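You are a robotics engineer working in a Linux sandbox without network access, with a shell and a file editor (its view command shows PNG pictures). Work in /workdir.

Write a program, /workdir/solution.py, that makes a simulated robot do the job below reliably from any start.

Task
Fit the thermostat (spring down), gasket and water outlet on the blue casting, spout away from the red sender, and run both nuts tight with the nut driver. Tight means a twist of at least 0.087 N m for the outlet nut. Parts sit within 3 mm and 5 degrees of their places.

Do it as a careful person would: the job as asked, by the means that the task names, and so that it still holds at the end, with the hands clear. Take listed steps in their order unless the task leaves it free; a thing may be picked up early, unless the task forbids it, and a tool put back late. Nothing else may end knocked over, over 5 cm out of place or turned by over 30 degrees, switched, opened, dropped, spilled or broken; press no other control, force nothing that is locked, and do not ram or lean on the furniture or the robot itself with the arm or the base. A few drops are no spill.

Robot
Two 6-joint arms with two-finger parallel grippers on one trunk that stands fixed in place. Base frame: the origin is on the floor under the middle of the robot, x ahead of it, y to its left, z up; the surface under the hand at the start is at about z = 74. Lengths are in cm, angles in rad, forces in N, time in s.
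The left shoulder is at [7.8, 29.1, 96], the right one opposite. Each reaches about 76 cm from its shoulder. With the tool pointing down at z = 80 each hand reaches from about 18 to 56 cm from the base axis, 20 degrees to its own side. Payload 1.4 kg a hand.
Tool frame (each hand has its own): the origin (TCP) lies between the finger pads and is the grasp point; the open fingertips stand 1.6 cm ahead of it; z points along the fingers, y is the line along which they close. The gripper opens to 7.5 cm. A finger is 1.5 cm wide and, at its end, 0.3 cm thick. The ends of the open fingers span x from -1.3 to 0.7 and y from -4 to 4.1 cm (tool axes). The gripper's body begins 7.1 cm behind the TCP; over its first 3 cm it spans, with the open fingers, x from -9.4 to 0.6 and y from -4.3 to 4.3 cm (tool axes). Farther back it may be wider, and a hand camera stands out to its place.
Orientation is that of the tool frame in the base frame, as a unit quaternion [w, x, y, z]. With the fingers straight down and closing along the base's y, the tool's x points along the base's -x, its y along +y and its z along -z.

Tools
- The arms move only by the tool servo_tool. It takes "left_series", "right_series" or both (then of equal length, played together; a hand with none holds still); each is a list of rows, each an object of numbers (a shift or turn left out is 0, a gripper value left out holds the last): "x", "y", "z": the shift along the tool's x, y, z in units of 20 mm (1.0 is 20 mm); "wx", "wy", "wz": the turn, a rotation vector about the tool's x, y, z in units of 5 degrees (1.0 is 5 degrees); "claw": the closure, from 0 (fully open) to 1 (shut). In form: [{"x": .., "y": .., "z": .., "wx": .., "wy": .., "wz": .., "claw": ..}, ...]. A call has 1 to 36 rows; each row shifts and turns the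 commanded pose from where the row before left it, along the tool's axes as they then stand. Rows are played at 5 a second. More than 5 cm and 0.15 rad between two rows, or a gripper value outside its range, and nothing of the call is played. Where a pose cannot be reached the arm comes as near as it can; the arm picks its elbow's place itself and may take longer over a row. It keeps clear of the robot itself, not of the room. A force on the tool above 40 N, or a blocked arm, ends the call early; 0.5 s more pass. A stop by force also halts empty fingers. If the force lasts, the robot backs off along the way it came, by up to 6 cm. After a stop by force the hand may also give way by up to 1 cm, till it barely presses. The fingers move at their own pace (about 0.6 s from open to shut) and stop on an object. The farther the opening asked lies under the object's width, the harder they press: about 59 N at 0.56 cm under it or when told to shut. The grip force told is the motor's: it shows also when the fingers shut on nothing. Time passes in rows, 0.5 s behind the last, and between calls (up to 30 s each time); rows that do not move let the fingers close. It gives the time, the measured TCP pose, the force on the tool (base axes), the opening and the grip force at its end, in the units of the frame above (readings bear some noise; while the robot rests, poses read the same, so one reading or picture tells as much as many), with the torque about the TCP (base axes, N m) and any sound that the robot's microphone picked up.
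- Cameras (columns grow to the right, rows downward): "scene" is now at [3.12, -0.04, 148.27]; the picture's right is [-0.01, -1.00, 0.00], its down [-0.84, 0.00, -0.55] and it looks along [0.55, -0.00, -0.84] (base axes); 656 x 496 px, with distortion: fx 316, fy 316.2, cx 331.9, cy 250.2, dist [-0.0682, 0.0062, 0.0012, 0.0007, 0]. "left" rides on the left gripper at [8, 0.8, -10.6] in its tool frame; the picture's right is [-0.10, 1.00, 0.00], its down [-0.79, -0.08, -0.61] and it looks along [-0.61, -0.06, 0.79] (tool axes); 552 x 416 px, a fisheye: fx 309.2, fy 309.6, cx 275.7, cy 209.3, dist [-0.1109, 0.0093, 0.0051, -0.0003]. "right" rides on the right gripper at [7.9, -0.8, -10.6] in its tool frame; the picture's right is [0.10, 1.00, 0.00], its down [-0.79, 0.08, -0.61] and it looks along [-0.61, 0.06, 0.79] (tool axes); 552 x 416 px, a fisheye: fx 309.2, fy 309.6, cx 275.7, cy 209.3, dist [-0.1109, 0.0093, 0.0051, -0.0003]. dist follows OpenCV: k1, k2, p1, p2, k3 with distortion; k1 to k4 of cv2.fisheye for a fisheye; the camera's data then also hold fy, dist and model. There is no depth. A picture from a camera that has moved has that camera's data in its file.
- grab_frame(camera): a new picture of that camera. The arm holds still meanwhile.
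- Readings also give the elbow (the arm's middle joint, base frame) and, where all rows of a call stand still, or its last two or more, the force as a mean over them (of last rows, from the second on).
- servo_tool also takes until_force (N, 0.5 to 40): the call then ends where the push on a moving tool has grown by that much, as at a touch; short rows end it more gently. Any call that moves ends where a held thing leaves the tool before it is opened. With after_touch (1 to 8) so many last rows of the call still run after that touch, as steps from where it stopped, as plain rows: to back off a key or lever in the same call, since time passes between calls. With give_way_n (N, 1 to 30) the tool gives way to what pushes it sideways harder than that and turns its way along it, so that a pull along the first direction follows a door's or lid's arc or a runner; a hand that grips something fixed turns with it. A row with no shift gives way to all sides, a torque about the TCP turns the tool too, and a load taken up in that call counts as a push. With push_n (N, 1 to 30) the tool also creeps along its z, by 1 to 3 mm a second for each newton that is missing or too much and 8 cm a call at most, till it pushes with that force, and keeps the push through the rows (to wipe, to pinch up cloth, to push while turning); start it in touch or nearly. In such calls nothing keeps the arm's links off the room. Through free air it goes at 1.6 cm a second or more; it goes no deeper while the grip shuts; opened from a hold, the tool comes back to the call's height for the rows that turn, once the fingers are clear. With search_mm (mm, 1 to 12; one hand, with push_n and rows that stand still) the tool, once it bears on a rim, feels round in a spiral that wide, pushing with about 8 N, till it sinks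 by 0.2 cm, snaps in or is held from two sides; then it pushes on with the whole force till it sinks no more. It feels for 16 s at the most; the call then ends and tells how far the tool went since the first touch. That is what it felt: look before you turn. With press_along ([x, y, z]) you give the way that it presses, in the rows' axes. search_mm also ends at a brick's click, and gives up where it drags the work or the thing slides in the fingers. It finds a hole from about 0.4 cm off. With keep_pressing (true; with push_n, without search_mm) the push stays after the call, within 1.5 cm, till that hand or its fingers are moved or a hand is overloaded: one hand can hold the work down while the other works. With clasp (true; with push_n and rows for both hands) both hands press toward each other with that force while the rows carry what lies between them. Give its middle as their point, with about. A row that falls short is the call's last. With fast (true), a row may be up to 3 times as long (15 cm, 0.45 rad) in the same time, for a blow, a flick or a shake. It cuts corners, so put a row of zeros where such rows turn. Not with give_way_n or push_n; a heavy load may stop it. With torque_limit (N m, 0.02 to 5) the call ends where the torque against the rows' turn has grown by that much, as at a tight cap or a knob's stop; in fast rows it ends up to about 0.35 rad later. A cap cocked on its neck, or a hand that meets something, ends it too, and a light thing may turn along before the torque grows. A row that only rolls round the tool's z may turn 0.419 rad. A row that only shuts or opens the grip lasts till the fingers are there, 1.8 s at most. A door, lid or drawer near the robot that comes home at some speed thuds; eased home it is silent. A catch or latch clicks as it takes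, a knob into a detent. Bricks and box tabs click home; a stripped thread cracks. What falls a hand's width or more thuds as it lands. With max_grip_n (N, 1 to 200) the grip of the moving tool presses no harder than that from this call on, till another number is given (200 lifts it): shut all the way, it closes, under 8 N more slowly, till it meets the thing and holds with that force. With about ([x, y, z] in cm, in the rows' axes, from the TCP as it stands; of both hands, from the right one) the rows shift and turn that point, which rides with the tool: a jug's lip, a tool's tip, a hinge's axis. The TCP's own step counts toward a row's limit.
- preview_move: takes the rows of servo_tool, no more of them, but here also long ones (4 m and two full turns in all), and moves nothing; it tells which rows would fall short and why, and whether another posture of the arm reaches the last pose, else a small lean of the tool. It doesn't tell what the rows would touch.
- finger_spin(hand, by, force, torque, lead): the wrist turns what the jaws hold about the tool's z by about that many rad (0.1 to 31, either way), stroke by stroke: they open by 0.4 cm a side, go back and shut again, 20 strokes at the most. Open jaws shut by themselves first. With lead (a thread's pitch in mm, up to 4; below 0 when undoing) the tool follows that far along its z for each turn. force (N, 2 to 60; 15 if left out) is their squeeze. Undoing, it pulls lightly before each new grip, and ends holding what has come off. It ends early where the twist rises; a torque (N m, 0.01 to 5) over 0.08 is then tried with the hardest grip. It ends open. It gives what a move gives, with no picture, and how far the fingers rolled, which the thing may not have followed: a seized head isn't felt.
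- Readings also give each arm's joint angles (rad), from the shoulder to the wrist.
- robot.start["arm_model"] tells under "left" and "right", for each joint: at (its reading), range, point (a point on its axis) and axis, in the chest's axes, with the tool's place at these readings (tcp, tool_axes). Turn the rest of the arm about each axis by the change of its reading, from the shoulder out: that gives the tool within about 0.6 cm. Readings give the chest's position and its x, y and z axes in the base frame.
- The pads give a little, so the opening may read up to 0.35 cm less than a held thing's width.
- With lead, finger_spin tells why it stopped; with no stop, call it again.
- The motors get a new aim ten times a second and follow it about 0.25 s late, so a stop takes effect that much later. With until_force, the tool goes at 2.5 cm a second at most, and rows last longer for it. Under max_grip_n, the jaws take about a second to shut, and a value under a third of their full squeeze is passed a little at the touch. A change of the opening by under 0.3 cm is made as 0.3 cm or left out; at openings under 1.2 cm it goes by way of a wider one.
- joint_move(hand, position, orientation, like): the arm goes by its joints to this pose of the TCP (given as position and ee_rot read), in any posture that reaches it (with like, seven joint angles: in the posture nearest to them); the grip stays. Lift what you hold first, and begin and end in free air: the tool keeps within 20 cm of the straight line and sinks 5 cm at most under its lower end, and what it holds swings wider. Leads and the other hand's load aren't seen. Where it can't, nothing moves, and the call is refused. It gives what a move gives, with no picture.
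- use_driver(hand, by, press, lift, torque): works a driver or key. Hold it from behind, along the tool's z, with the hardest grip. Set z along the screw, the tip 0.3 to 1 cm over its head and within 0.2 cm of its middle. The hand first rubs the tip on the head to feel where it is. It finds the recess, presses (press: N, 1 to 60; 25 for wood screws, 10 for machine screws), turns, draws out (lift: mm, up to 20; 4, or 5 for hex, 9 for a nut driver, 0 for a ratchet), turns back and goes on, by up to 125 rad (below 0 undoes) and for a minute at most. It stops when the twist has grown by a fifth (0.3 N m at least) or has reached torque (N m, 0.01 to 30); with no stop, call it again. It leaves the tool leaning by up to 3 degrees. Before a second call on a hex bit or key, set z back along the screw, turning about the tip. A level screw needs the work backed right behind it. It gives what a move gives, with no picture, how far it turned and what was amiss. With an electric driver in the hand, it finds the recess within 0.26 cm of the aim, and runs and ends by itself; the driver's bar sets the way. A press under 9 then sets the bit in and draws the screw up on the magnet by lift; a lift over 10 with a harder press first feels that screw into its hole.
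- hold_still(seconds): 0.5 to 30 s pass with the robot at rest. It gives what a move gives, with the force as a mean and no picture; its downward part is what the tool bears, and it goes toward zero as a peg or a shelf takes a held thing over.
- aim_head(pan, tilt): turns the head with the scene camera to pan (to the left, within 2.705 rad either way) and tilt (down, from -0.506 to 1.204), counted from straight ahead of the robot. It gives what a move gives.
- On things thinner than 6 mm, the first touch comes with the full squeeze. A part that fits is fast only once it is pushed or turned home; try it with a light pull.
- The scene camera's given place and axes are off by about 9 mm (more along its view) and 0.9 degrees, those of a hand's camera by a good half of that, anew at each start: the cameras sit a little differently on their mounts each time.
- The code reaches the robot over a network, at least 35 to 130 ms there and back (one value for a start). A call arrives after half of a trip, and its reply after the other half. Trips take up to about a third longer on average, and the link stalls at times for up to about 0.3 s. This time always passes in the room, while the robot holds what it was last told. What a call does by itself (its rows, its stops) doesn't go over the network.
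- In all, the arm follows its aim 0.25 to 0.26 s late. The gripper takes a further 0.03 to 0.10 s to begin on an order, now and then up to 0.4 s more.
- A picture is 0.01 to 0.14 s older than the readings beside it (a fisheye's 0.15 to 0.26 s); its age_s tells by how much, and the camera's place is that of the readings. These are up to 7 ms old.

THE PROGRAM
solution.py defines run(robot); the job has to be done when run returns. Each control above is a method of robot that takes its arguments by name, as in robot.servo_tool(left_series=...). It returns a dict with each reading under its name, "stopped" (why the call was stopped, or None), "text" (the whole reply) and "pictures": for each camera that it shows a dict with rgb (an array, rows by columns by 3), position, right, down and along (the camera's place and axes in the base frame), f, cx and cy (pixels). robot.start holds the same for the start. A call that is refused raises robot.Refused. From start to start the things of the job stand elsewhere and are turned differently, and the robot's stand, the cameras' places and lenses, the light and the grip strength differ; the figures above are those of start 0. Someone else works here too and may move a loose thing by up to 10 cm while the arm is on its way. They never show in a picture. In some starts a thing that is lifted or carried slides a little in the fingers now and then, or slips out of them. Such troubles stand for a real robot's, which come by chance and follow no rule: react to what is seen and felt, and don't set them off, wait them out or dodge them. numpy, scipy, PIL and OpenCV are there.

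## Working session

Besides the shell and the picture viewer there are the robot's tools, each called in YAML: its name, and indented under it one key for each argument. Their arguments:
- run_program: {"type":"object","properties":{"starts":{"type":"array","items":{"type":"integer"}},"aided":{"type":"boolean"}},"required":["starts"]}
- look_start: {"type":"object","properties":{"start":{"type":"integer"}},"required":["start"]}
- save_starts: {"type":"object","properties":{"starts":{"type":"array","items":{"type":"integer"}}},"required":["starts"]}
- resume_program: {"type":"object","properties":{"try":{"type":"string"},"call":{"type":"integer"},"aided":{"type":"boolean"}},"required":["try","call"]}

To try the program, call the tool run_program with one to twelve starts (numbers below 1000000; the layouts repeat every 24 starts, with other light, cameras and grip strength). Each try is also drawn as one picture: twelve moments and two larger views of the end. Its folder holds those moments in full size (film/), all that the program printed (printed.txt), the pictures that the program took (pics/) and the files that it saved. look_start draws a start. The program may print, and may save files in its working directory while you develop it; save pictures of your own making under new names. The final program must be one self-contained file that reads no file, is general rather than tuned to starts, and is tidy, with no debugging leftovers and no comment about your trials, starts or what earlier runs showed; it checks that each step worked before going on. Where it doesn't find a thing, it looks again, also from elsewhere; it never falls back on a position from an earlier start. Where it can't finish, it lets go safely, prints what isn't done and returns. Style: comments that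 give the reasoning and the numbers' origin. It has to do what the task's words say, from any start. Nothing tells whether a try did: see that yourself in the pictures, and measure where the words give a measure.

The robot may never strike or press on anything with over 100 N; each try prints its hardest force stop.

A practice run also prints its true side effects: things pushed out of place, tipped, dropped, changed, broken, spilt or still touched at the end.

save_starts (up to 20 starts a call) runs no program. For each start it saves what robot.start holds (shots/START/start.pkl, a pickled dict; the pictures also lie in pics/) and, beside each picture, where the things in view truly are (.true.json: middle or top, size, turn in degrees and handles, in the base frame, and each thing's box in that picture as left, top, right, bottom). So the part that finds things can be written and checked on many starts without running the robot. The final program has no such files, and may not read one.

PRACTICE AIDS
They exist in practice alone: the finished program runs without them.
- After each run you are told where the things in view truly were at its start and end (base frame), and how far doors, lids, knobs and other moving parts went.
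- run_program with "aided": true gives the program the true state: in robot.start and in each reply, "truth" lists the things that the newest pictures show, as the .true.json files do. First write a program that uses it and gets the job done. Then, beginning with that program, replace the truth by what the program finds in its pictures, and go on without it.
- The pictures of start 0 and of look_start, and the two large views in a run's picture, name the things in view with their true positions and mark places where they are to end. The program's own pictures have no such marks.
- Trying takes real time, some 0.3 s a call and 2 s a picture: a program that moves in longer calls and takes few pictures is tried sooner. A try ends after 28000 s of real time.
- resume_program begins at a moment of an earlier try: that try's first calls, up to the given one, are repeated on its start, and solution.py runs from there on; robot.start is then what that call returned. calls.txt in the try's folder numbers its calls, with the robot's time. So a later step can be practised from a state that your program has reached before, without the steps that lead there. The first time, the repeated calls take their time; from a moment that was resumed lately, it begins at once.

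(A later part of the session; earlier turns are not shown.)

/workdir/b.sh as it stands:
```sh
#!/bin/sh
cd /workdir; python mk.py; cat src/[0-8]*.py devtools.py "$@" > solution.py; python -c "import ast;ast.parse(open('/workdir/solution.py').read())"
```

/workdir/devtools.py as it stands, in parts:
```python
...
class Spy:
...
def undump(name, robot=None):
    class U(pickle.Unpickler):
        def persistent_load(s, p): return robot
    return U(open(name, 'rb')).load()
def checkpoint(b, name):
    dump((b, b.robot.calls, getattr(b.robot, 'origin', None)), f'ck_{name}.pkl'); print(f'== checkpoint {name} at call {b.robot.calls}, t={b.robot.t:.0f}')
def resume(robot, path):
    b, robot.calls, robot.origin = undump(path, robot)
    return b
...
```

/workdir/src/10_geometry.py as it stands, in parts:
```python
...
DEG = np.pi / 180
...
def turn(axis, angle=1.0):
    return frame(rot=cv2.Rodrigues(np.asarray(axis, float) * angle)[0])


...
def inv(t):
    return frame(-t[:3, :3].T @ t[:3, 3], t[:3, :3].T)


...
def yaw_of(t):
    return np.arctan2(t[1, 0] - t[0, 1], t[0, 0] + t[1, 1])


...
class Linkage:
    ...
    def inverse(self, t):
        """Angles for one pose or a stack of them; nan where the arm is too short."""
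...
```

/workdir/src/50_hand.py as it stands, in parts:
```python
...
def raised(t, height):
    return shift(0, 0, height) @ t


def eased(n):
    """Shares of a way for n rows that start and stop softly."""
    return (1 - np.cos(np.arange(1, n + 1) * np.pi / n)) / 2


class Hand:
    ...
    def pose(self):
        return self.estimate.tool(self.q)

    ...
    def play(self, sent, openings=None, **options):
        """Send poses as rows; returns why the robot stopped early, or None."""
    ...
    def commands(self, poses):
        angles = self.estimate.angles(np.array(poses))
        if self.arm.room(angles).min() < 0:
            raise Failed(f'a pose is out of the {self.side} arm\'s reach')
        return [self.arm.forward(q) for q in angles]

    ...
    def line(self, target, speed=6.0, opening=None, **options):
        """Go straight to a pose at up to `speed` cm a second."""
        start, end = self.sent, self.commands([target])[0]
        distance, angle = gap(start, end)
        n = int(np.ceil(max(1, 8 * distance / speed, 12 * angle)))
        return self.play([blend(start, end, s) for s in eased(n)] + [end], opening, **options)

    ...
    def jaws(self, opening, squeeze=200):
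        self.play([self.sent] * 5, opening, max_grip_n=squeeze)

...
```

```bash
cd /workdir && cat devtools.py e4.py x.py mk.py dev.py t12.py; ls runs; cat runs/020_start2/printed.txt | tail -40; ls runs/020_start2
```

```text
# ---------------------------------------------------------------- DEV
import pickle, os, time
np.set_printoptions(precision=2, suppress=True, linewidth=170)
class Spy:
    def __init__(s, robot): s._r = robot; s.calls = 0; s.start = robot.start; s.truth = robot.start.get('truth'); s.Refused = robot.Refused; s.t = 0
    def __getattr__(s, n):
        if n.startswith('_'): raise AttributeError(n)
        f = getattr(s._r, n)
        def g(**k):
            r = f(**k); s.calls += 1
            if 'pictures' in r and r['pictures'] and r.get('truth'): s.truth = r['truth']
            s.t = r.get('time_s', s.t)
            if r.get('stopped'): print(f'  [{s.calls}] STOP', r['stopped'])
            if r.get('sound') or r.get('sounds'): print(f'  [{s.calls}] sound', r.get('sound'), r.get('sounds'))
            return r
        return g
class _P(pickle.Pickler):
    def persistent_id(s, o): return 'robot' if isinstance(o, Spy) else None
    def reducer_override(s, o):
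        if isinstance(o, type) and o.__name__ in _MINE: return (eval, ('__import__("builtins")._cls["%s"]' % o.__name__,))
        return NotImplemented
_MINE = ('Hand', 'Bench', 'Thing', 'Shape', 'Estimate', 'Linkage', 'View', 'Fit', 'Job')
import builtins
builtins._cls = globals()
def dump(o, name):
    with open(name, 'wb') as f: _P(f).dump(o)
def undump(name, robot=None):
    class U(pickle.Unpickler):
        def persistent_load(s, p): return robot
    return U(open(name, 'rb')).load()
def checkpoint(b, name):
    dump((b, b.robot.calls, getattr(b.robot, 'origin', None)), f'ck_{name}.pkl'); print(f'== checkpoint {name} at call {b.robot.calls}, t={b.robot.t:.0f}')
def resume(robot, path):
    b, robot.calls, robot.origin = undump(path, robot)
    return b
def true(robot, name):
    return [(np.array(t['centre']) - robot.origin, t['yaw'], t['tilt']) for t in robot.truth if t['name'].endswith(name)]
def overlay(robot, v, items, name, centre=None, r=70):
    sc = 2 if centre is None else max(2, int(300 / r))
    im = cv2.resize((255 * (v.rgb[..., ::-1] / 255.) ** .75).astype(np.uint8), None, fx=sc, fy=sc, interpolation=cv2.INTER_CUBIC)
    for shape, t, others in items:
        e = v.edges_of(shape, t, others)
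        if not len(e): continue
        uv, n = v.normals(e, t); o, s = v.steps(uv, n, e[:, 16], 2); ok = (s * np.exp(-.5 * (o / .7) ** 2)).max(1) > 0.2
        for u, k in zip(uv, ok): cv2.circle(im, tuple(int(a) for a in ((u + .5) * sc - .5) * 8), int(8 * max(.6, sc / 5)), (0, 255, 0) if k else (0, 0, 255), -1, cv2.LINE_AA, 3)
    if centre is not None:
        c = (v.pixels(centre) * sc).astype(int); r = int(r * sc); im = cv2.copyMakeBorder(im, r, r, r, r, 0); c = np.clip(c, 0, np.array(im.shape[1::-1]) - 2 * r); im = im[c[1]:c[1] + 2 * r, c[0]:c[0] + 2 * r]
    cv2.imwrite(f'o_{robot.calls:03d}_{name}.png', im[::-1, ::-1] if v.fisheye else im)
def begin(robot):
    b=Bench(robot); L,R=b.hands
    for h in b.hands:
        h.estimate=Estimate(h.arm,h.mount,np.eye(4)); h.swing([h.rest])
    robot.aim_head(pan=0,tilt=1.0); robot.grab_frame(camera='scene')
    g=[t for t in robot.truth if 'gasket' in t['name']][0]['centre']; robot.origin=np.r_[np.array(g[:2])-[6.5,22],81]
    b.set_board(frame(robot.origin+[.5,-.5,0]))
    for t,n in((b.thermostat,'wax thermostat'),(b.gasket,'gasket'),(b.outlet,'water outlet'),(b.driver,'driver')):
        c,yaw,tilt=true(robot,n)[0]; yaw=(yaw+90)*DEG
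        t.pose={'thermostat':frame(c+[0,0,.7]),'gasket':shift(6.5,22,-4.7),'outlet':frame(np.r_[c[:2],-5.5])@turn(Z,yaw)@shift(-1.35,0,0),'nut driver':frame(c-[0,0,4.9])}[t.name]
    for t,(c,yaw,tilt) in zip(b.nuts,true(robot,'outlet nut')): t.pose=frame(np.r_[c[:2],(-7 if c[2]<-6 else -5.5)+t.foot])@turn(Z,(yaw+90)*DEG)
    for h,s in zip(b.hands,(1,-1)):
        for p,hd,ln in(([-13,10*s,14],-20*s,10),([-9,8*s,10],-40*s,30)):
            b.go(h,tool_pose(p,hd*DEG,ln*DEG)); see(b,h)
    return b
def see(b,h):
    p=h.pose; v=b.look(h); print(f'  [{b.robot.calls}] look',h.side,v.fit and '%.2f %d'%(v.fit.share,v.fit.count),(h.pose[:3,3]-p[:3,3])*10); return v
def refit(b,t,v,prior):
    o=b.all_but(t); f=locate(t.shape,t.pose,[v],prior,o); print('   ',t.name,'%.2f %d'%(f.share,f.count),f.x[:3]*10,f.x[3:]/DEG,'sd',np.sqrt(np.diag(f.cov))[:3]*10)
    overlay(b.robot,v,[(t.shape,f.pose,o)],t.name,f.pose[:3,3],40 if t.name=='nut' else 140); return f
def pick(b,t,goals,hands=None):
    c,h,g,goal=b.plan(t,goals,hands); print('plan',t.name,c,h.side,'lean',np.arccos(-g[2,2])/DEG,'q',h.estimate.angles(t.pose@g)/DEG,h.estimate.angles(goal@g)/DEG)
    b.go(h,raised(t.pose@g,3.5),t.open); t.pose=refit(b,t,see(b,h),[.2,.2,.01,.002,.002,.05]).pose
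    h.line(raised(t.pose@g,1.0)); t.pose=refit(b,t,see(b,h),[.1,.1,.01,.002,.002,.03]).pose
    h.line(t.pose@g,3); print('  err',(h.pose[:3,3]-(t.pose@g)[:3,3])*10); h.settle(t.pose@g); print('  err',(h.pose[:3,3]-(t.pose@g)[:3,3])*10,h.force)
    before=h.pose
    h.jaws(0,t.squeeze); print('  grip',h.opening,h.reply[h.side+'_grip_force'],h.force,(h.pose[:3,3]-before[:3,3])*10)
    h.held=t; h.grip=inv(h.pose)@t.pose; h.grip=shift(0,(inv(g)[1,3]-h.grip[1,3]),0)@h.grip
    h.line(raised(h.pose,4.5)); held(b,h,see(b,h),.1)
    return h,goal
def held(b,h,v,s):
    t=h.held; b.loose(); f=refit(b,t,v,[s,s,s,s/2,s/2,s/2]); h.grip=inv(h.pose)@f.pose
    print('    est',f.pose[:3,3],rotvec(f.pose)/DEG,'true',true(b.robot,{'thermostat':'wax thermostat','outlet':'water outlet','nut':'outlet nut','nut driver':'driver'}.get(t.name,t.name)))
def hover(b,h,goal,hs):
    b.go(h,raised(goal,hs[0]+2)@inv(h.grip)); held(b,h,see(b,h),.05)
    for z in hs:
        h.line(raised(goal,z)@inv(h.grip),3); h.settle(raised(goal,z)@inv(h.grip)); held(b,h,see(b,h),.03)
def put(b,h,goal,hs,drop,room):
    t=h.held; hover(b,h,goal,hs)
    h.settle(raised(goal,hs[-1])@inv(h.grip)); print('  force',h.force)
    h.line(raised(goal,drop)@inv(h.grip),2); print('  down',(h.pose@h.grip)[:3,3]-goal[:3,3],h.force); held(b,h,see(b,h),.03)
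    h.jaws(h.opening+room); h.held=None; t.pose=goal; h.line(raised(h.pose,4),4)
    refit(b,t,see(b,h),[.1,.1,.1,.03,.03,.03]); t.fitted=True; print('    true',b.robot.truth and [(k['name'],np.array(k['centre'])-b.robot.origin,k['yaw'],k['tilt']) for k in b.robot.truth if t.name in k['name']])
def where(b,h,tag):
    p=h.pose@h.grip; print('  ',tag,'t=%.1f'%b.robot.t,p[:3,3]*10,rotvec(p)/DEG,'F',h.force,'T',h.torque,'read-sent',(h.read[:3,3]-h.sent[:3,3])*10)
def wiggle(h,goal,radius,press,n=24,twist=0):
    a=np.arange(n)*np.pi/4; r=radius*np.r_[np.linspace(.3,1,n//3),np.linspace(1,0,n-n//3)]
    h.play(h.commands([shift(rr*np.cos(aa),rr*np.sin(aa),-press)@goal@turn(Z,twist*rr/radius*np.sin(aa*.6))@inv(h.grip) for aa,rr in zip(a,r)]))
def put2(b,h,goal,high,drop,room,radius,press):
    t=h.held
    b.go(h,raised(goal,high+2)@inv(h.grip)); held(b,h,see(b,h),.05)
    h.line(raised(goal,high)@inv(h.grip),3); held(b,h,see(b,h),.03); h.settle(raised(goal,high)@inv(h.grip),tries=2); where(b,h,'over')
    h.line(raised(goal,drop)@inv(h.grip),2); where(b,h,'down')
    if radius: wiggle(h,goal,radius,press); where(b,h,'wiggled')
    held(b,h,see(b,h),.03)
    if radius: h.line(h.pose)
    h.jaws(h.opening+room); h.held=None; t.pose=goal; h.line(raised(h.pose,4),4)
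    refit(b,t,see(b,h),[.1,.1,.1,.03,.03,.03]); t.fitted=True; print('    true',b.robot.truth and [(k['name'],np.array(k['centre'])-b.robot.origin,k['yaw'],k['tilt']) for k in b.robot.truth if t.name in k['name']])
def nuts(robot): return [((np.array(k['centre'])-robot.origin).round(1).tolist(),k['yaw'],k['tilt'],k['foot_top_z'][0]) for k in robot.truth if 'nut' in k['name'] and abs(k['centre'][1]-6.6)<2]
def run(robot):
    robot=Spy(robot); g0=undump('/workdir/runs/020_start2/ck_standing.pkl',robot)[0].hands[1].grip
    b=resume(robot,'/workdir/runs/020_start2/ck_strokes.pkl'); h=b.hands[1]; goal=b.goal; h.grip=g0
    def H(z,a): return raised(goal,z)@turn(Z,a*DEG)@inv(g0)
    def arc(a0,a1,z,n): return h.commands([H(z,a0+(a1-a0)*s) for s in eased(n)])
    def tell(tag,look=True):
        if look: robot.grab_frame(camera='right')
        print('%-6s'%tag,h.opening,'yaw %.1f'%(yaw_of(h.pose@g0)/DEG),'F',h.force,'T',h.torque,'dq',(h.q-h.arm.inverse(h.sent))/DEG,nuts(robot) if look else '',h.reply['text'].split('head pan')[1][22:])
    z=-1.25
    for k in range(24):
        back=arc(-25,35,z,10); fwd=arc(35,-25,z,10)
        h.play([h.sent]*3+back+back[-1:]*5+fwd+fwd[-1:]*2,[4.6]*14+[0]*16,max_grip_n=200)
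        tell('s%d'%k,k%4==0 or k>14); z-=.015
        if k==14: checkpoint(b,'near')
        if h.torque[2]>.17: break
    checkpoint(b,'seated')
    for k in range(3):
        back=arc(-25,35,z,10); h.play([h.sent]*3+back+back[-1:]*5,[4.6]*14+[0]*4); tell('back')
        for a in range(35,-25,-6):
            f=arc(a,a-6,z,3); h.play(f+f[-1:]*2); tell('a%d'%(a-6))
            if h.reply['stopped']: return
import re
def mk():
    s=open('/workdir/models.src').read()
    open('/workdir/src/30_models.py','w').write(s.replace('«','').replace('»',''))
if __name__=='__main__': mk()
import glob,pickle,sys,time,json,os
for f in sorted(glob.glob('/workdir/src/[0-8]*.py')): exec(compile(open(f).read(),f,'exec'))
from mont import mont
np.set_printoptions(precision=3,suppress=True,linewidth=170)
def rd(r,h):
    q=r[h+'_ee_rot']; return frame(r[h+'_position'],Rotation.from_quat([q[1],q[2],q[3],q[0]]).as_matrix())
def paint_on(v,items,sc=2,crop=None,gam=0.8,flip=True,others=None):
    im=(255*(v.rgb[...,::-1]/255.)**gam).astype(np.uint8)
    im=cv2.resize(im,None,fx=sc,fy=sc,interpolation=cv2.INTER_CUBIC)
    for shape,t in items:
        e=v.edges_of(shape,t,others)
        if not len(e): continue
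        uv,n=v.normals(e,t); o,s=v.steps(uv,n,e[:,16],2); ok=(s*np.exp(-.5*(o/.7)**2)).max(1)>0.3
        for u,k in zip(uv,ok): cv2.circle(im,tuple(int(a) for a in ((u+.5)*sc-.5)*8),int(8*max(.6,sc/4)),(0,255,0) if k else (0,0,255),-1,cv2.LINE_AA,3)
    if crop is not None:
        c,r=crop; c=(np.array(c)*sc).astype(int); r=int(r*sc); im=cv2.copyMakeBorder(im,r,r,r,r,0); c=np.clip(c,0,np.array(im.shape[1::-1])-2*r); im=im[c[1]:c[1]+2*r,c[0]:c[0]+2*r]
    return im[::-1,::-1].copy() if flip and v.fisheye else im
from dev import *
SC=BOARD+BARE_CASTING
def find_board(v):
    blue=v.paint(BLUE,2.0); n,lab,st,cen=cv2.connectedComponentsWithStats((blue>.5).astype(np.uint8))
    out=[]
    for i in range(1,n):
        p=v.on_level(cen[i],78.5)[0]; area=st[i,4]*(np.linalg.norm(p-v.eye)/v.focal[0])**2
        if 40<area<400 and 25<p[0]<75 and abs(p[1])<45:
            for yaw in (0,-.3,.3):
                g=frame(np.r_[p[:2]+[1.5,0],81])@turn(Z,yaw); x,s=search_paint(SC,g,[v],[2,2,.3,.01,.01,.12]); out.append((s,g@screw(x)))
    s,g=max(out,key=lambda a:a[0])
    return s,fit_edges(SC,g,[v],[1,1,1,.02,.02,.03],widest=3)
if __name__=='__main__':
  ims=[]
  for d in sorted(os.listdir('shots'),key=int):
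    s=pickle.load(open(f'shots/{d}/start.pkl','rb')); v=View(s['pictures']['scene'])
    th=[t for c in('scene','left','right') for t in json.load(open(f'shots/{d}/pics/000_{c}.true.json'))['things'] if 'gasket' in t['name']]
    t0=time.time()
    try: sc,f=find_board(v)
    except ValueError: print(d,'none'); continue
    print(d,round(sc,2),round(f.share,2),f.pose[:3,3]-np.array(th[0]['centre'])+[6.5,22,-4.6],rotvec(f.pose)/DEG,round(time.time()-t0,1))
    ims.append(paint_on(v,[(SC,f.pose)],2,(v.pixels(f.pose[:3,3]),140)))
  mont(ims[:9],'v/a.png',3)
002_start1
004_start2
005_start13
005_start2
006_start2
007_start2
008_start2
009_start2
010_start2
011_start2
012_start2
013_start2
014_start2
015_start2
016_start2
017_start2
018_start2
019_start2
020_start2
021_start2
hi     [-0.24  4.38  4.67] [-0.53  0.54 40.04] F [-0.1  0.7  1.6] T [-0.03  0.08 -0.02] dq [ 0.17 -0.53  0.01  1.11 -0.16 -0.43] [([0.0, 4.6, 1.9], -50.0, 0, 82.4), ([-0.1, 4.4, 9.6], -52.0, 1, 85.7)]
over   [-0.63  4.15  2.58] [ 2.71 -7.55 40.09] F [ 3.7  2.8 -2. ] T [-0.08  0.04 -0.01] dq [ 0.01 -0.11  0.29  0.79  0.17 -0.02] [([0.0, 4.6, 1.9], -50.0, 0, 82.4), ([-1.1, 3.7, 7.5], -52.0, 7, 83.4)]
drag   [-0.05  4.63  2.22] [ 3.13 -8.8  40.06] F [-4.4 -4.  -0.5] T [ 0.   -0.09 -0.01] dq [-0.06 -0.59  0.16  0.29  0.2   0.01] [([0.0, 4.6, 1.9], -50.0, 0, 82.4), ([-0.6, 4.1, 7.1], -52.0, 8, 83.0)]
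in     [-0.11  4.71  1.42] [ 0.19  0.15 15.16] F [-5.6 -5.3  2.4] T [0.1  0.02 0.09] dq [ 0.04 -0.34 -0.68  1.08  0.38  0.06] [([0.0, 4.6, 1.9], -74.0, 0, 82.4), ([0.1, 4.6, 6.4], -77.0, 1, 82.5)]
[([0.0, 4.6, 1.9], -74.0, 0, 82.4), ([0.1, 4.6, 6.4], -77.0, 1, 82.5)]
  [136] look right 0.65 560 [-1.26 -0.21 -0.23]
[([0.0, 4.6, 1.9], -74.0, 0, 82.4), ([0.0, 4.6, 6.4], -77.0, 0, 82.5)]
== checkpoint standing at call 136, t=229
0 2.69 stroke [0.1  4.85 1.68] [ 0.91 -1.42 15.32] F [-4.4 -5.1  0.8] T [ 0.07 -0.01  0.08] dq [-0.11 -0.62 -0.09 -0.04  0.98  0.19] [([0.0, 4.6, 1.9], -132.0, 0, 82.4), ([0.0, 4.6, 6.4], -135.0, 0, 82.5)]
1 2.69 stroke [0.08 4.83 1.69] [ 0.34 -1.53 15.15] F [-5.  -5.4  1.7] T [0.11 0.07 0.05] dq [-0.08 -0.57 -0.03 -0.25  0.67  0.35] [([0.0, 4.6, 1.8], 170.0, 0, 82.4), ([0.0, 4.7, 6.4], 168.0, 1, 82.5)]
2 2.69 stroke [0.09 4.71 1.68] [ 0.29 -1.51 15.7 ] F [-5.  -6.1  0.9] T [0.07 0.02 0.08] dq [-0.03 -0.64  0.38 -0.59  0.75  0.37] [([0.0, 4.6, 1.8], 112.0, 0, 82.4), ([0.0, 4.6, 6.4], 109.0, 0, 82.5)]
3 2.69 stroke [0.25 4.83 1.61] [-0.61 -0.15 15.33] F [-4.5 -4.6  0.2] T [0.05 0.02 0.08] dq [ 0.   -0.5   0.02 -0.58  0.55  0.24] [([0.0, 4.6, 1.8], 54.0, 0, 82.4), ([0.0, 4.7, 6.4], 51.0, 1, 82.4)]
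4 2.7 stroke [0.28 4.78 1.59] [ 0.03  0.03 15.05] F [3.3 2.3 2.7] T [-0.05  0.26  0.08] dq [-0.12 -0.38 -0.12 -0.43  0.34  0.29] [([0.0, 4.6, 1.8], -5.0, 0, 82.3), ([0.0, 4.6, 6.3], -8.0, 0, 82.4)]
5 2.7 stroke [0.27 4.69 1.57] [ 0.56 -1.24 15.43] F [-4.7 -5.7  0.1] T [ 0.09 -0.02  0.09] dq [-0.13 -0.59  0.31 -0.81  0.4   0.37] [([0.0, 4.6, 1.8], -67.0, 0, 82.3), ([0.0, 4.5, 6.3], -69.0, 1, 82.4)]
6 2.69 stroke [0.28 4.71 1.62] [ 0.85 -2.44 15.48] F [-3.2 -6.2 -0.1] T [ 0.07 -0.06  0.06] dq [-0.14 -0.46 -0.   -0.48  0.28  0.5 ] [([0.0, 4.6, 1.8], -126.0, 0, 82.3), ([0.0, 4.6, 6.3], -129.0, 1, 82.4)]
7 2.69 stroke [0.26 4.79 1.45] [ 0.83 -2.36 15.85] F [-0.2 -1.4  0.6] T [-0.03 -0.02  0.08] dq [-0.23 -0.3  -0.25 -0.31  0.59  0.36] [([0.0, 4.6, 1.7], 176.0, 0, 82.3), ([0.0, 4.6, 6.3], 172.0, 0, 82.4)]
8 2.65 stroke [0.18 4.77 1.61] [ 0.39 -1.61 15.71] F [-6.  -6.4  1.4] T [0.04 0.03 0.09] dq [-0.07 -0.27 -0.38 -0.04  0.44  0.54] [([0.0, 4.6, 1.7], 116.0, 0, 82.3), ([0.0, 4.6, 6.3], 113.0, 0, 82.4)]
9 2.62 stroke [0.27 4.86 1.43] [ 0.85 -3.07 15.39] F [-4.3 -5.3 -0.8] T [ 0.13 -0.14  0.08] dq [-0.03 -0.39 -0.   -0.73  0.28  0.25] [([0.0, 4.6, 1.7], 56.0, 0, 82.3), ([0.0, 4.7, 6.3], 53.0, 1, 82.3)]
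10 2.53 stroke [0.25 4.83 1.42] [ 0.35 -2.47 15.23] F [-4.4 -5.  -0.4] T [ 0.12 -0.07  0.07] dq [-0.13 -0.38 -0.01 -0.62  0.54 -0.03] [([0.0, 4.6, 1.7], -5.0, 0, 82.2), ([0.0, 4.7, 6.3], -8.0, 1, 82.3)]
11 2.5 stroke [0.29 4.81 1.59] [ 0.46 -1.92 15.26] F [-5.7 -6.9  0.2] T [ 0.08 -0.06  0.09] dq [-0.06 -0.27 -0.32 -0.32  0.27  0.18] [([0.0, 4.6, 1.7], -63.0, 0, 82.2), ([0.0, 4.6, 6.2], -66.0, 0, 82.3)]
12 2.48 stroke [0.3  4.84 1.64] [-1.1   2.75 15.08] F [-5.4 -6.5 -0.1] T [0.11 0.01 0.09] dq [-0.06 -0.35 -0.24 -0.29  0.46  0.32] [([0.0, 4.6, 1.7], -122.0, 0, 82.2), ([0.0, 4.7, 6.2], -125.0, 1, 82.3)]
13 2.57 stroke [0.31 4.84 1.57] [ 1.   -2.53 15.6 ] F [-1.3 -2.8 -0.4] T [ 0.09 -0.03  0.06] dq [-0.07 -0.21 -0.31 -0.54  0.4   0.2 ] [([0.0, 4.6, 1.6], 177.0, 0, 82.2), ([0.0, 4.6, 6.2], 174.0, 1, 82.3)]
== checkpoint strokes at call 164, t=352
calls.txt
ck_standing.pkl
ck_strokes.pkl
film
film.png
pics
printed.txt
solution.py
```

```bash
cd /workdir && cat > x.py <<'EOF'
def nuts(robot): return [((np.array(k['centre'])-robot.origin).round(2).tolist(),k['yaw'],k['tilt'],k['foot_top_z'][0]) for k in robot.truth if 'nut' in k['name'] and abs(k['centre'][1]-6.6)<2]
def run(robot):
    robot=Spy(robot); g0=undump('/workdir/runs/020_start2/ck_standing.pkl',robot)[0].hands[1].grip
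    b=resume(robot,'/workdir/runs/020_start2/ck_strokes.pkl'); h=b.hands[1]; goal=b.goal; h.grip=g0
    def H(z,a): return raised(goal,z)@turn(Z,a*DEG)@inv(g0)
    def arc(a0,a1,z,n): return h.commands([H(z,a0+(a1-a0)*s) for s in eased(n)])
    def tell(tag,look=True):
        if look: robot.grab_frame(camera='right')
        print('%-6s'%tag,h.opening,'yaw %.1f'%(yaw_of(h.pose@g0)/DEG),'F',h.force,'T',h.torque,'dq',(h.q-h.arm.inverse(h.sent))/DEG,nuts(robot) if look else '',h.reply['text'].split('head pan')[1][22:])
    z=-1.15
    h.jaws(4.6); h.line(H(z,-25)); tell('st')
    for k in range(26):
        back=arc(-25,35,z,12); fwd=arc(35,-25,z,12)
        h.play([h.sent]*3+back+back[-1:]*5+fwd+fwd[-1:]*2,[4.6]*16+[0]*18,max_grip_n=200)
        tell('s%d'%k,k%4==0 or k>14); z-=.015
        if k==14: checkpoint(b,'near')
        if h.torque[2]>.17: break
    checkpoint(b,'seated')
    for k in range(3):
        back=arc(-25,35,z,12); h.play([h.sent]*3+back+back[-1:]*5,[4.6]*16+[0]*4); tell('back')
        for a in range(35,-25,-6):
            f=arc(a,a-6,z,3); h.play(f+f[-1:]*2); tell('a%d'%(a-6))
            if h.reply['stopped']: return
EOF
./b.sh e4.py x.py
```

```text
(no output)
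```

resume_program:
  try: "020_start2"
  call: 164
  aided: true

```text
start 2: the program ran to its end; ended at 590 s after 100 calls; force stops 0; side effects: th driver is still touched; picture: runs/022_start2/film.png
truly, at the start (base frame, cm): brass wax thermostat middle [35.2, -0.1, 75.8], turned 169.0 degrees; outlet gasket middle [56.0, 24.0, 76.4], turned -90.0 degrees; water outlet middle [59.9, -16.4, 79.2], turned -99.0 degrees; outlet nut middle [37.6, 5.0, 74.4], turned 54.0 degrees; outlet nut middle [40.8, -15.0, 75.9], turned 28.0 degrees; stubby nut driver middle [46.0, -27.0, 80.4], turned -90.0 degrees; water jacket casting middle [48.7, 3.0, 79.0], turned -90.0 degrees; thermostat parts board middle [54.5, 2.0, 76.2], turned -90.0 degrees
truly, at the end (base frame, cm): outlet gasket middle [49.4, 2.0, 81.2], turned -91.0 degrees; water outlet middle [50.6, 2.0, 85.0], turned -91.0 degrees; stubby nut driver middle [49.1, 6.6, 87.0], turned -124.0 degrees; water jacket casting middle [48.6, 3.0, 79.1], turned -91.0 degrees; thermostat parts board middle [54.5, 2.0, 76.2], turned -90.0 degrees; thermostat leaflet middle [81.0, 2.0, 87.3], turned -90.0 degrees
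1    2.81 yaw 54.5 F [ 2.5 -3.7  1.7] T [0.58 0.02 0.98] dq [-0.54 -0.69  0.1  -0.14  3.09  2.68] [([0.0, 4.6, 5.8], -89.0, 0, 81.9)] 
a5     2.81 yaw 48.4 F [-0.1 -6.2  0.5] T [ 0.68 -0.14  1.03] dq [-0.42 -0.74  0.08 -0.02  2.86  2.67] [([0.0, 4.7, 5.8], -94.0, 0, 81.9)] 
a-1    2.81 yaw 42.7 F [ 2.  -4.1  4. ] T [0.48 0.18 1.15] dq [-0.43 -0.83  0.28 -0.25  3.05  2.8 ] [([0.0, 4.7, 5.8], -100.0, 0, 81.9)] 
a-7    2.81 yaw 37.0 F [-1.6 -9.6  0.5] T [0.81 0.11 1.35] dq [-0.41 -1.09  0.76 -0.81  3.22  3.04] [([0.0, 4.7, 5.8], -106.0, 1, 81.9)] 
a-13   2.82 yaw 31.1 F [ -2.9 -10.   -0.1] T [ 0.76 -0.01  1.4 ] dq [-0.42 -1.03  0.31 -0.09  3.36  3.07] [([0.0, 4.7, 5.8], -111.0, 0, 81.9)] 
a-19   2.84 yaw 25.2 F [ -4.2 -10.3   2.3] T [0.62 0.17 1.47] dq [-0.35 -0.98  0.1   0.23  3.3   3.38] [([0.0, 4.7, 5.8], -116.0, 0, 81.9)] 
a-25   2.86 yaw 20.0 F [ -4.1 -10.9   3.3] T [0.51 0.24 1.48] dq [-0.49 -1.23  0.58 -0.35  4.04  4.12] [([0.0, 4.7, 5.8], -121.0, 0, 81.9)] 
back   2.99 yaw 74.6 F [4.  2.5 3. ] T [-0.16  0.05 -0.05] dq [-0.08 -0.82  0.25  0.04 -0.34 -0.09] [([0.0, 4.6, 5.8], -119.0, 1, 81.9)] 
a29    2.99 yaw 71.6 F [10.4  2.1  1.2] T [0.17 0.55 1.11] dq [-0.37 -0.44 -0.04 -0.1   2.15  2.24] [([0.0, 4.7, 5.8], -121.0, 1, 81.9)] 
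a23    3.04 yaw 66.4 F [8.3 0.5 0.1] T [0.24 0.45 1.35] dq [-0.3  -0.45  0.17 -0.58  2.42  3.18] [([0.0, 4.6, 5.8], -122.0, 1, 81.9)] 
a17    3.06 yaw 60.1 F [ 9.5  2.4 -0.1] T [0.03 0.38 0.89] dq [-0.24 -0.29 -0.04 -0.85  2.2   2.69] [([0.0, 4.6, 5.8], -122.0, 0, 81.9)] 
a11    3.03 yaw 54.2 F [10.7  6.1 -0.2] T [0.1  0.32 0.93] dq [-0.31 -0.37  0.25 -1.61  2.42  2.74] [([0.0, 4.6, 5.8], -122.0, 0, 81.9)] 
a5     2.92 yaw 46.7 F [8.1 6.1 0.2] T [ 0.22 -0.19  0.39] dq [-0.25 -0.34  0.5  -2.49  1.34  1.55] [([0.0, 4.6, 5.8], -121.0, 1, 81.9)] 
a-1    2.65 yaw 39.4 F [5.9 4.4 0.5] T [ 0.2  -0.21  0.09] dq [-0.08 -0.29  0.24 -2.22  0.33  0.27] [([-0.2, 4.4, 5.9], -114.0, 3, 81.9)] 
a-7    2.65 yaw 35.5 F [ 2.5 -0.6  0.9] T [ 0.15 -0.13  0.63] dq [-0.29 -0.49  0.2  -1.88  1.96  2.1 ] [([-0.2, 4.5, 6.0], -118.0, 3, 82.0)] 
a-13   2.64 yaw 30.3 F [ 5.8 -0.2 -2.2] T [0.03 0.21 0.89] dq [-0.26 -0.62  0.41 -2.25  2.38  2.93] [([-0.3, 4.5, 6.0], -118.0, 3, 82.0)] 
a-19   2.62 yaw 26.0 F [ 3.1 -4.6 -3.9] T [0.17 0.06 1.39] dq [-0.38 -0.45 -0.2  -1.78  3.52  4.5 ] [([-0.3, 4.6, 6.0], -120.0, 3, 82.0)] 
a-25   2.65 yaw 20.1 F [ 0.  -9.2  0.3] T [0.51 0.12 1.67] dq [-0.45 -0.59 -0.09 -1.73  3.69  4.6 ] [([-0.4, 4.6, 6.0], -124.0, 3, 82.0)]
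```

```bash
cd /workdir && cut -c1-190 runs/022_start2/printed.txt | head -52
```

```text
st     4.57 yaw 15.2 F [ 4.2  5.1 -0.5] T [0.   0.05 0.02] dq [-0.22  0.15 -0.55  0.74  0.81 -0.36] [([0.0, 4.6, 6.2], 175.0, 0, 82.3)] 
s0     2.86 yaw 15.8 F [-4.8 -4.9  0.8] T [ 0.05 -0.01  0.06] dq [-0.19 -0.42  0.08 -0.68  0.94  0.49] [([0.0, 4.7, 6.2], 116.0, 1, 82.3)] 
s1     2.67 yaw 15.5 F [-0.1  0.1  3.4] T [-0.05  0.17  0.12] dq [-0.16 -0.26 -0.29 -0.18  0.69  0.23]  
s2     2.69 yaw 15.4 F [-4.3 -5.8  0.1] T [ 0.11 -0.04  0.08] dq [-0.15 -0.24 -0.47 -0.04  0.67 -0.03]  
s3     2.7 yaw 15.7 F [-4.3 -5.3  0.4] T [ 0.08 -0.03  0.09] dq [-0.3  -0.41 -0.09 -0.43  1.08  0.23]  
s4     2.7 yaw 15.7 F [-4.6 -5.7  0.6] T [ 0.06 -0.11  0.13] dq [-0.2  -0.57  0.41 -1.07  0.72  0.55] [([0.0, 4.6, 6.1], -131.0, 0, 82.2)] 
s5     2.7 yaw 15.5 F [-4.6 -5.1  0.5] T [ 0.08 -0.03  0.07] dq [-0.22 -0.36 -0.22 -0.17  0.74  0.26]  
s6     2.72 yaw 15.4 F [-4.6 -4.   0.7] T [0.07 0.01 0.07] dq [-0.27 -0.51  0.05 -0.43  0.72  0.1 ]  
s7     2.72 yaw 15.5 F [-5.6 -5.3  1.4] T [ 0.12 -0.07  0.12] dq [-0.24 -0.68  0.49 -0.92  0.79  0.24]  
s8     2.74 yaw 15.7 F [-4.9 -5.4  0.3] T [0.08 0.03 0.08] dq [-0.15 -0.55  0.23 -0.3   0.75  0.4 ] [([0.0, 4.6, 6.0], -11.0, 0, 82.1)] 
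s9     2.72 yaw 15.6 F [-6.  -5.6  1.7] T [0.06 0.06 0.08] dq [-0.18 -0.65  0.18 -0.36  0.58  0.59]  
s10    2.72 yaw 15.7 F [-2.2 -3.1 -0.2] T [0.05 0.04 0.1 ] dq [-0.19 -0.73  0.41 -0.49  0.87  0.31]  
s11    2.72 yaw 15.5 F [-4.6 -6.2  2.2] T [0.07 0.01 0.08] dq [-0.23 -0.69  0.05  0.13  0.85  0.13]  
s12    2.72 yaw 15.6 F [-5.3 -5.1  1.7] T [0.1  0.05 0.03] dq [-0.21 -0.78  0.56 -0.54  0.79  0.35] [([0.1, 4.6, 6.0], 108.0, 0, 82.1)] 
s13    2.7 yaw 15.8 F [-4.8 -4.7 -0.4] T [ 0.14 -0.04  0.05] dq [-0.33 -0.92  0.85 -1.09  1.2   0.39]  
s14    2.72 yaw 15.6 F [-4.2 -5.2  0.2] T [0.07 0.   0.08] dq [-0.13 -0.81  0.29 -0.24  0.74  0.3 ]  
== checkpoint near at call 186, t=477
s15    2.7 yaw 15.7 F [-1.8 -1.4  1.2] T [0.02 0.08 0.1 ] dq [-0.23 -1.12  1.18 -1.23  0.94  0.3 ] [([0.1, 4.6, 5.9], -72.0, 0, 82.0)] 
s16    2.72 yaw 15.5 F [-3.9 -4.9 -0.5] T [ 0.06 -0.03  0.06] dq [-0.24 -0.92  0.49 -0.38  0.81  0.13] [([0.0, 4.6, 5.9], -132.0, 0, 82.0)] 
s17    2.72 yaw 15.6 F [-1.7 -2.2  2.7] T [-0.02  0.08  0.08] dq [-0.27 -0.95  0.54 -0.31  0.93  0.21] [([0.0, 4.6, 5.9], 168.0, 1, 82.0)] 
s18    2.72 yaw 15.6 F [-5.  -5.6  0.6] T [ 0.12 -0.06  0.03] dq [-0.23 -0.93  0.37 -0.1   0.91  0.14] [([0.0, 4.6, 5.9], 108.0, 0, 82.0)] 
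s19    2.72 yaw 15.5 F [-4.4 -5.6  1.3] T [ 0.06 -0.03  0.08] dq [-0.15 -1.06  0.56 -0.29  0.74  0.06] [([0.1, 4.6, 5.9], 48.0, 0, 81.9)] 
s20    2.72 yaw 16.1 F [-3.2 -4.7  0.5] T [ 0.06 -0.11  0.21] dq [-0.26 -1.11  0.58 -0.33  1.32  0.55] [([0.0, 4.6, 5.8], -11.0, 0, 81.9)] 
== checkpoint seated at call 198, t=525
back   2.74 yaw 74.9 F [-5.8 -2.5 -0.4] T [ 0.09 -0.08  0.01] dq [-0.3  -1.06  0.66 -0.52 -0.03  0.28] [([0.0, 4.6, 5.9], -11.0, 1, 81.9)] 
a29    2.74 yaw 70.3 F [6.3 2.9 0.1] T [-0.01  0.06  0.18] dq [-0.33 -0.76  0.23 -0.12  1.31  1.02] [([0.0, 4.6, 5.8], -16.0, 1, 81.9)] 
a23    2.74 yaw 64.3 F [ 1.2 -1.1 -0.5] T [-0.06  0.04  0.25] dq [-0.39 -0.83  0.31 -0.29  1.44  1.01] [([0.0, 4.6, 5.8], -22.0, 1, 81.9)] 
a17    2.74 yaw 58.2 F [ 6.9  3.9 -0.5] T [-0.15  0.04  0.36] dq [-0.27 -0.87  0.32 -0.31  1.24  0.88] [([0.0, 4.6, 5.8], -28.0, 1, 81.9)] 
a11    2.74 yaw 52.5 F [5.4 2.3 2.4] T [-0.03  0.24  0.37] dq [-0.22 -0.87  0.27 -0.29  1.33  1.16] [([0.0, 4.6, 5.8], -34.0, 1, 81.9)] 
a5     2.74 yaw 47.0 F [-0.5 -2.4  0.3] T [ 0.1  -0.02  0.4 ] dq [-0.33 -0.96  0.5  -0.58  1.83  1.46] [([0.0, 4.6, 5.8], -39.0, 0, 81.9)] 
a-1    2.74 yaw 41.3 F [3.2 1.1 4.1] T [-0.08  0.25  0.51] dq [-0.35 -0.93  0.38 -0.4   2.11  1.69] [([0.0, 4.6, 5.8], -45.0, 0, 81.9)] 
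a-7    2.74 yaw 35.5 F [ 0.7 -0.7  0.9] T [-0.07  0.01  0.47] dq [-0.34 -0.97  0.38 -0.4   2.2   1.85] [([0.0, 4.6, 5.8], -51.0, 0, 81.9)] 
a-13   2.74 yaw 29.4 F [3.1 0.3 2.6] T [0.05 0.18 0.62] dq [-0.2  -1.13  0.74 -0.85  1.93  1.83] [([0.0, 4.6, 5.8], -57.0, 0, 81.9)] 
a-19   2.74 yaw 23.8 F [-6.4 -9.   1.6] T [ 0.24 -0.05  0.82] dq [-0.28 -1.06  0.58 -0.74  2.27  2.18] [([0.1, 4.6, 5.8], -63.0, 0, 81.9)] 
a-25   2.74 yaw 17.4 F [3.5 1.2 1.7] T [ 0.15 -0.02  0.63] dq [-0.12 -0.99  0.12 -0.08  1.89  1.85] [([0.1, 4.6, 5.8], -69.0, 0, 81.9)] 
back   2.81 yaw 75.0 F [-0.1  1.   2.4] T [-0.17  0.1   0.06] dq [-0.2  -1.03  0.79 -0.6   0.09  0.16] [([0.0, 4.6, 5.8], -68.0, 1, 81.9)] 
a29    2.81 yaw 71.5 F [6.6 1.9 2.7] T [-0.08  0.34  0.83] dq [-0.43 -0.48 -0.24  0.45  2.14  2.25] [([0.0, 4.6, 5.8], -72.0, 1, 81.9)] 
a23    2.81 yaw 65.9 F [ 8.5  1.8 -0.1] T [0.11 0.37 0.95] dq [-0.49 -0.64  0.15 -0.12  2.56  2.47] [([0.0, 4.6, 5.8], -77.0, 1, 81.9)] 
a17    2.81 yaw 60.3 F [8.  0.  2.5] T [0.13 0.47 1.05] dq [-0.5  -0.64  0.08 -0.08  2.85  2.59] [([0.0, 4.6, 5.8], -83.0, 1, 81.9)] 
a11    2.81 yaw 54.5 F [ 2.5 -3.7  1.7] T [0.58 0.02 0.98] dq [-0.54 -0.69  0.1  -0.14  3.09  2.68] [([0.0, 4.6, 5.8], -89.0, 0, 81.9)] 
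a5     2.81 yaw 48.4 F [-0.1 -6.2  0.5] T [ 0.68 -0.14  1.03] dq [-0.42 -0.74  0.08 -0.02  2.86  2.67] [([0.0, 4.7, 5.8], -94.0, 0, 81.9)] 
a-1    2.81 yaw 42.7 F [ 2.  -4.1  4. ] T [0.48 0.18 1.15] dq [-0.43 -0.83  0.28 -0.25  3.05  2.8 ] [([0.0, 4.7, 5.8], -100.0, 0, 81.9)] 
a-7    2.81 yaw 37.0 F [-1.6 -9.6  0.5] T [0.81 0.11 1.35] dq [-0.41 -1.09  0.76 -0.81  3.22  3.04] [([0.0, 4.7, 5.8], -106.0, 1, 81.9)] 
a-13   2.82 yaw 31.1 F [ -2.9 -10.   -0.1] T [ 0.76 -0.01  1.4 ] dq [-0.42 -1.03  0.31 -0.09  3.36  3.07] [([0.0, 4.7, 5.8], -111.0, 0, 81.9)] 
a-19   2.84 yaw 25.2 F [ -4.2 -10.3   2.3] T [0.62 0.17 1.47] dq [-0.35 -0.98  0.1   0.23  3.3   3.38] [([0.0, 4.7, 5.8], -116.0, 0, 81.9)] 
a-25   2.86 yaw 20.0 F [ -4.1 -10.9   3.3] T [0.51 0.24 1.48] dq [-0.49 -1.23  0.58 -0.35  4.04  4.12] [([0.0, 4.7, 5.8], -121.0, 0, 81.9)] 
back   2.99 yaw 74.6 F [4.  2.5 3. ] T [-0.16  0.05 -0.05] dq [-0.08 -0.82  0.25  0.04 -0.34 -0.09] [([0.0, 4.6, 5.8], -119.0, 1, 81.9)] 
a29    2.99 yaw 71.6 F [10.4  2.1  1.2] T [0.17 0.55 1.11] dq [-0.37 -0.44 -0.04 -0.1   2.15  2.24] [([0.0, 4.7, 5.8], -121.0, 1, 81.9)] 
a23    3.04 yaw 66.4 F [8.3 0.5 0.1] T [0.24 0.45 1.35] dq [-0.3  -0.45  0.17 -0.58  2.42  3.18] [([0.0, 4.6, 5.8], -122.0, 1, 81.9)] 
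a17    3.06 yaw 60.1 F [ 9.5  2.4 -0.1] T [0.03 0.38 0.89] dq [-0.24 -0.29 -0.04 -0.85  2.2   2.69] [([0.0, 4.6, 5.8], -122.0, 0, 81.9)] 
a11    3.03 yaw 54.2 F [10.7  6.1 -0.2] T [0.1  0.32 0.93] dq [-0.31 -0.37  0.25 -1.61  2.42  2.74] [([0.0, 4.6, 5.8], -122.0, 0, 81.9)] 
a5     2.92 yaw 46.7 F [8.1 6.1 0.2] T [ 0.22 -0.19  0.39] dq [-0.25 -0.34  0.5  -2.49  1.34  1.55] [([0.0, 4.6, 5.8], -121.0, 1, 81.9)] 
```

```bash
cd /workdir && grep -n "def aim" -A12 runs/020_start2/solution.py | head -60; ls runs/011_start2/pics | head -30; python - <<'EOF'
import cv2,glob,numpy as np
fs=sorted(glob.glob('/workdir/runs/011_start2/pics/*.png'))[3:9]
print(fs)
ims=[cv2.imread(f) for f in fs]
ims=[cv2.resize(i if 'scene' in f else i[::-1,::-1],(552,416)) for i,f in zip(ims,fs)]
cv2.imwrite('/workdir/v/a.png',np.vstack([np.hstack(ims[:3]),np.hstack(ims[3:6])]))
EOF
```

```text
1142:def aim(h,c,f):
1143-    q=h.estimate.angles(c@inv(h.grip)); p=(h.estimate.tool(q)@h.grip)[:3,3]
1144-    J=np.stack([((h.estimate.tool(q+1e-5*d)@h.grip)[:3,3]-p)*1e3 for d in np.eye(6)])
1145-    return h.arm.forward(q+J@f/K)
1146-def run(robot):
1147-    robot=Spy(robot); b=resume(robot,'/workdir/runs/013_start2/ck_driver.pkl'); h=b.hands[1]; t=h.held; nut=b.nuts[0]
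1148-    def head(c): T=c@inv(h.grip); return np.arctan2(T[1,2],T[0,2])
1149-    TOP=2.3
1150-    def aligned():
1151-        yaw=(nuts(robot)[0][1]+90 if nuts(robot) else 40)*DEG
1152-        return min([shift(0,STUD_Y,TOP)@turn(Z,yaw+30*DEG+k*60*DEG) for k in range(6)],key=lambda c:abs(head(c)/DEG-30))
1153-    def H(c): return c@inv(h.grip)
1154-    def path(*keys):
000_left.json
000_left.png
000_right.json
000_right.png
000_scene.json
000_scene.png
005_scene.json
005_scene.png
007_left.json
007_left.png
010_left.json
010_left.png
014_right.json
014_right.png
016_right.json
016_right.png
021_left.json
021_left.png
023_left.json
023_left.png
033_left.json
033_left.png
035_left.json
035_left.png
038_left.json
038_left.png
045_left.json
045_left.png
050_left.json
050_left.png
['/workdir/runs/011_start2/pics/005_scene.png', '/workdir/runs/011_start2/pics/007_left.png', '/workdir/runs/011_start2/pics/010_left.png', '/workdir/runs/011_start2/pics/014_right.png', '/workdir/runs/011_start2/pics/016_right.png', '/workdir/runs/011_start2/pics/021_left.png']
```

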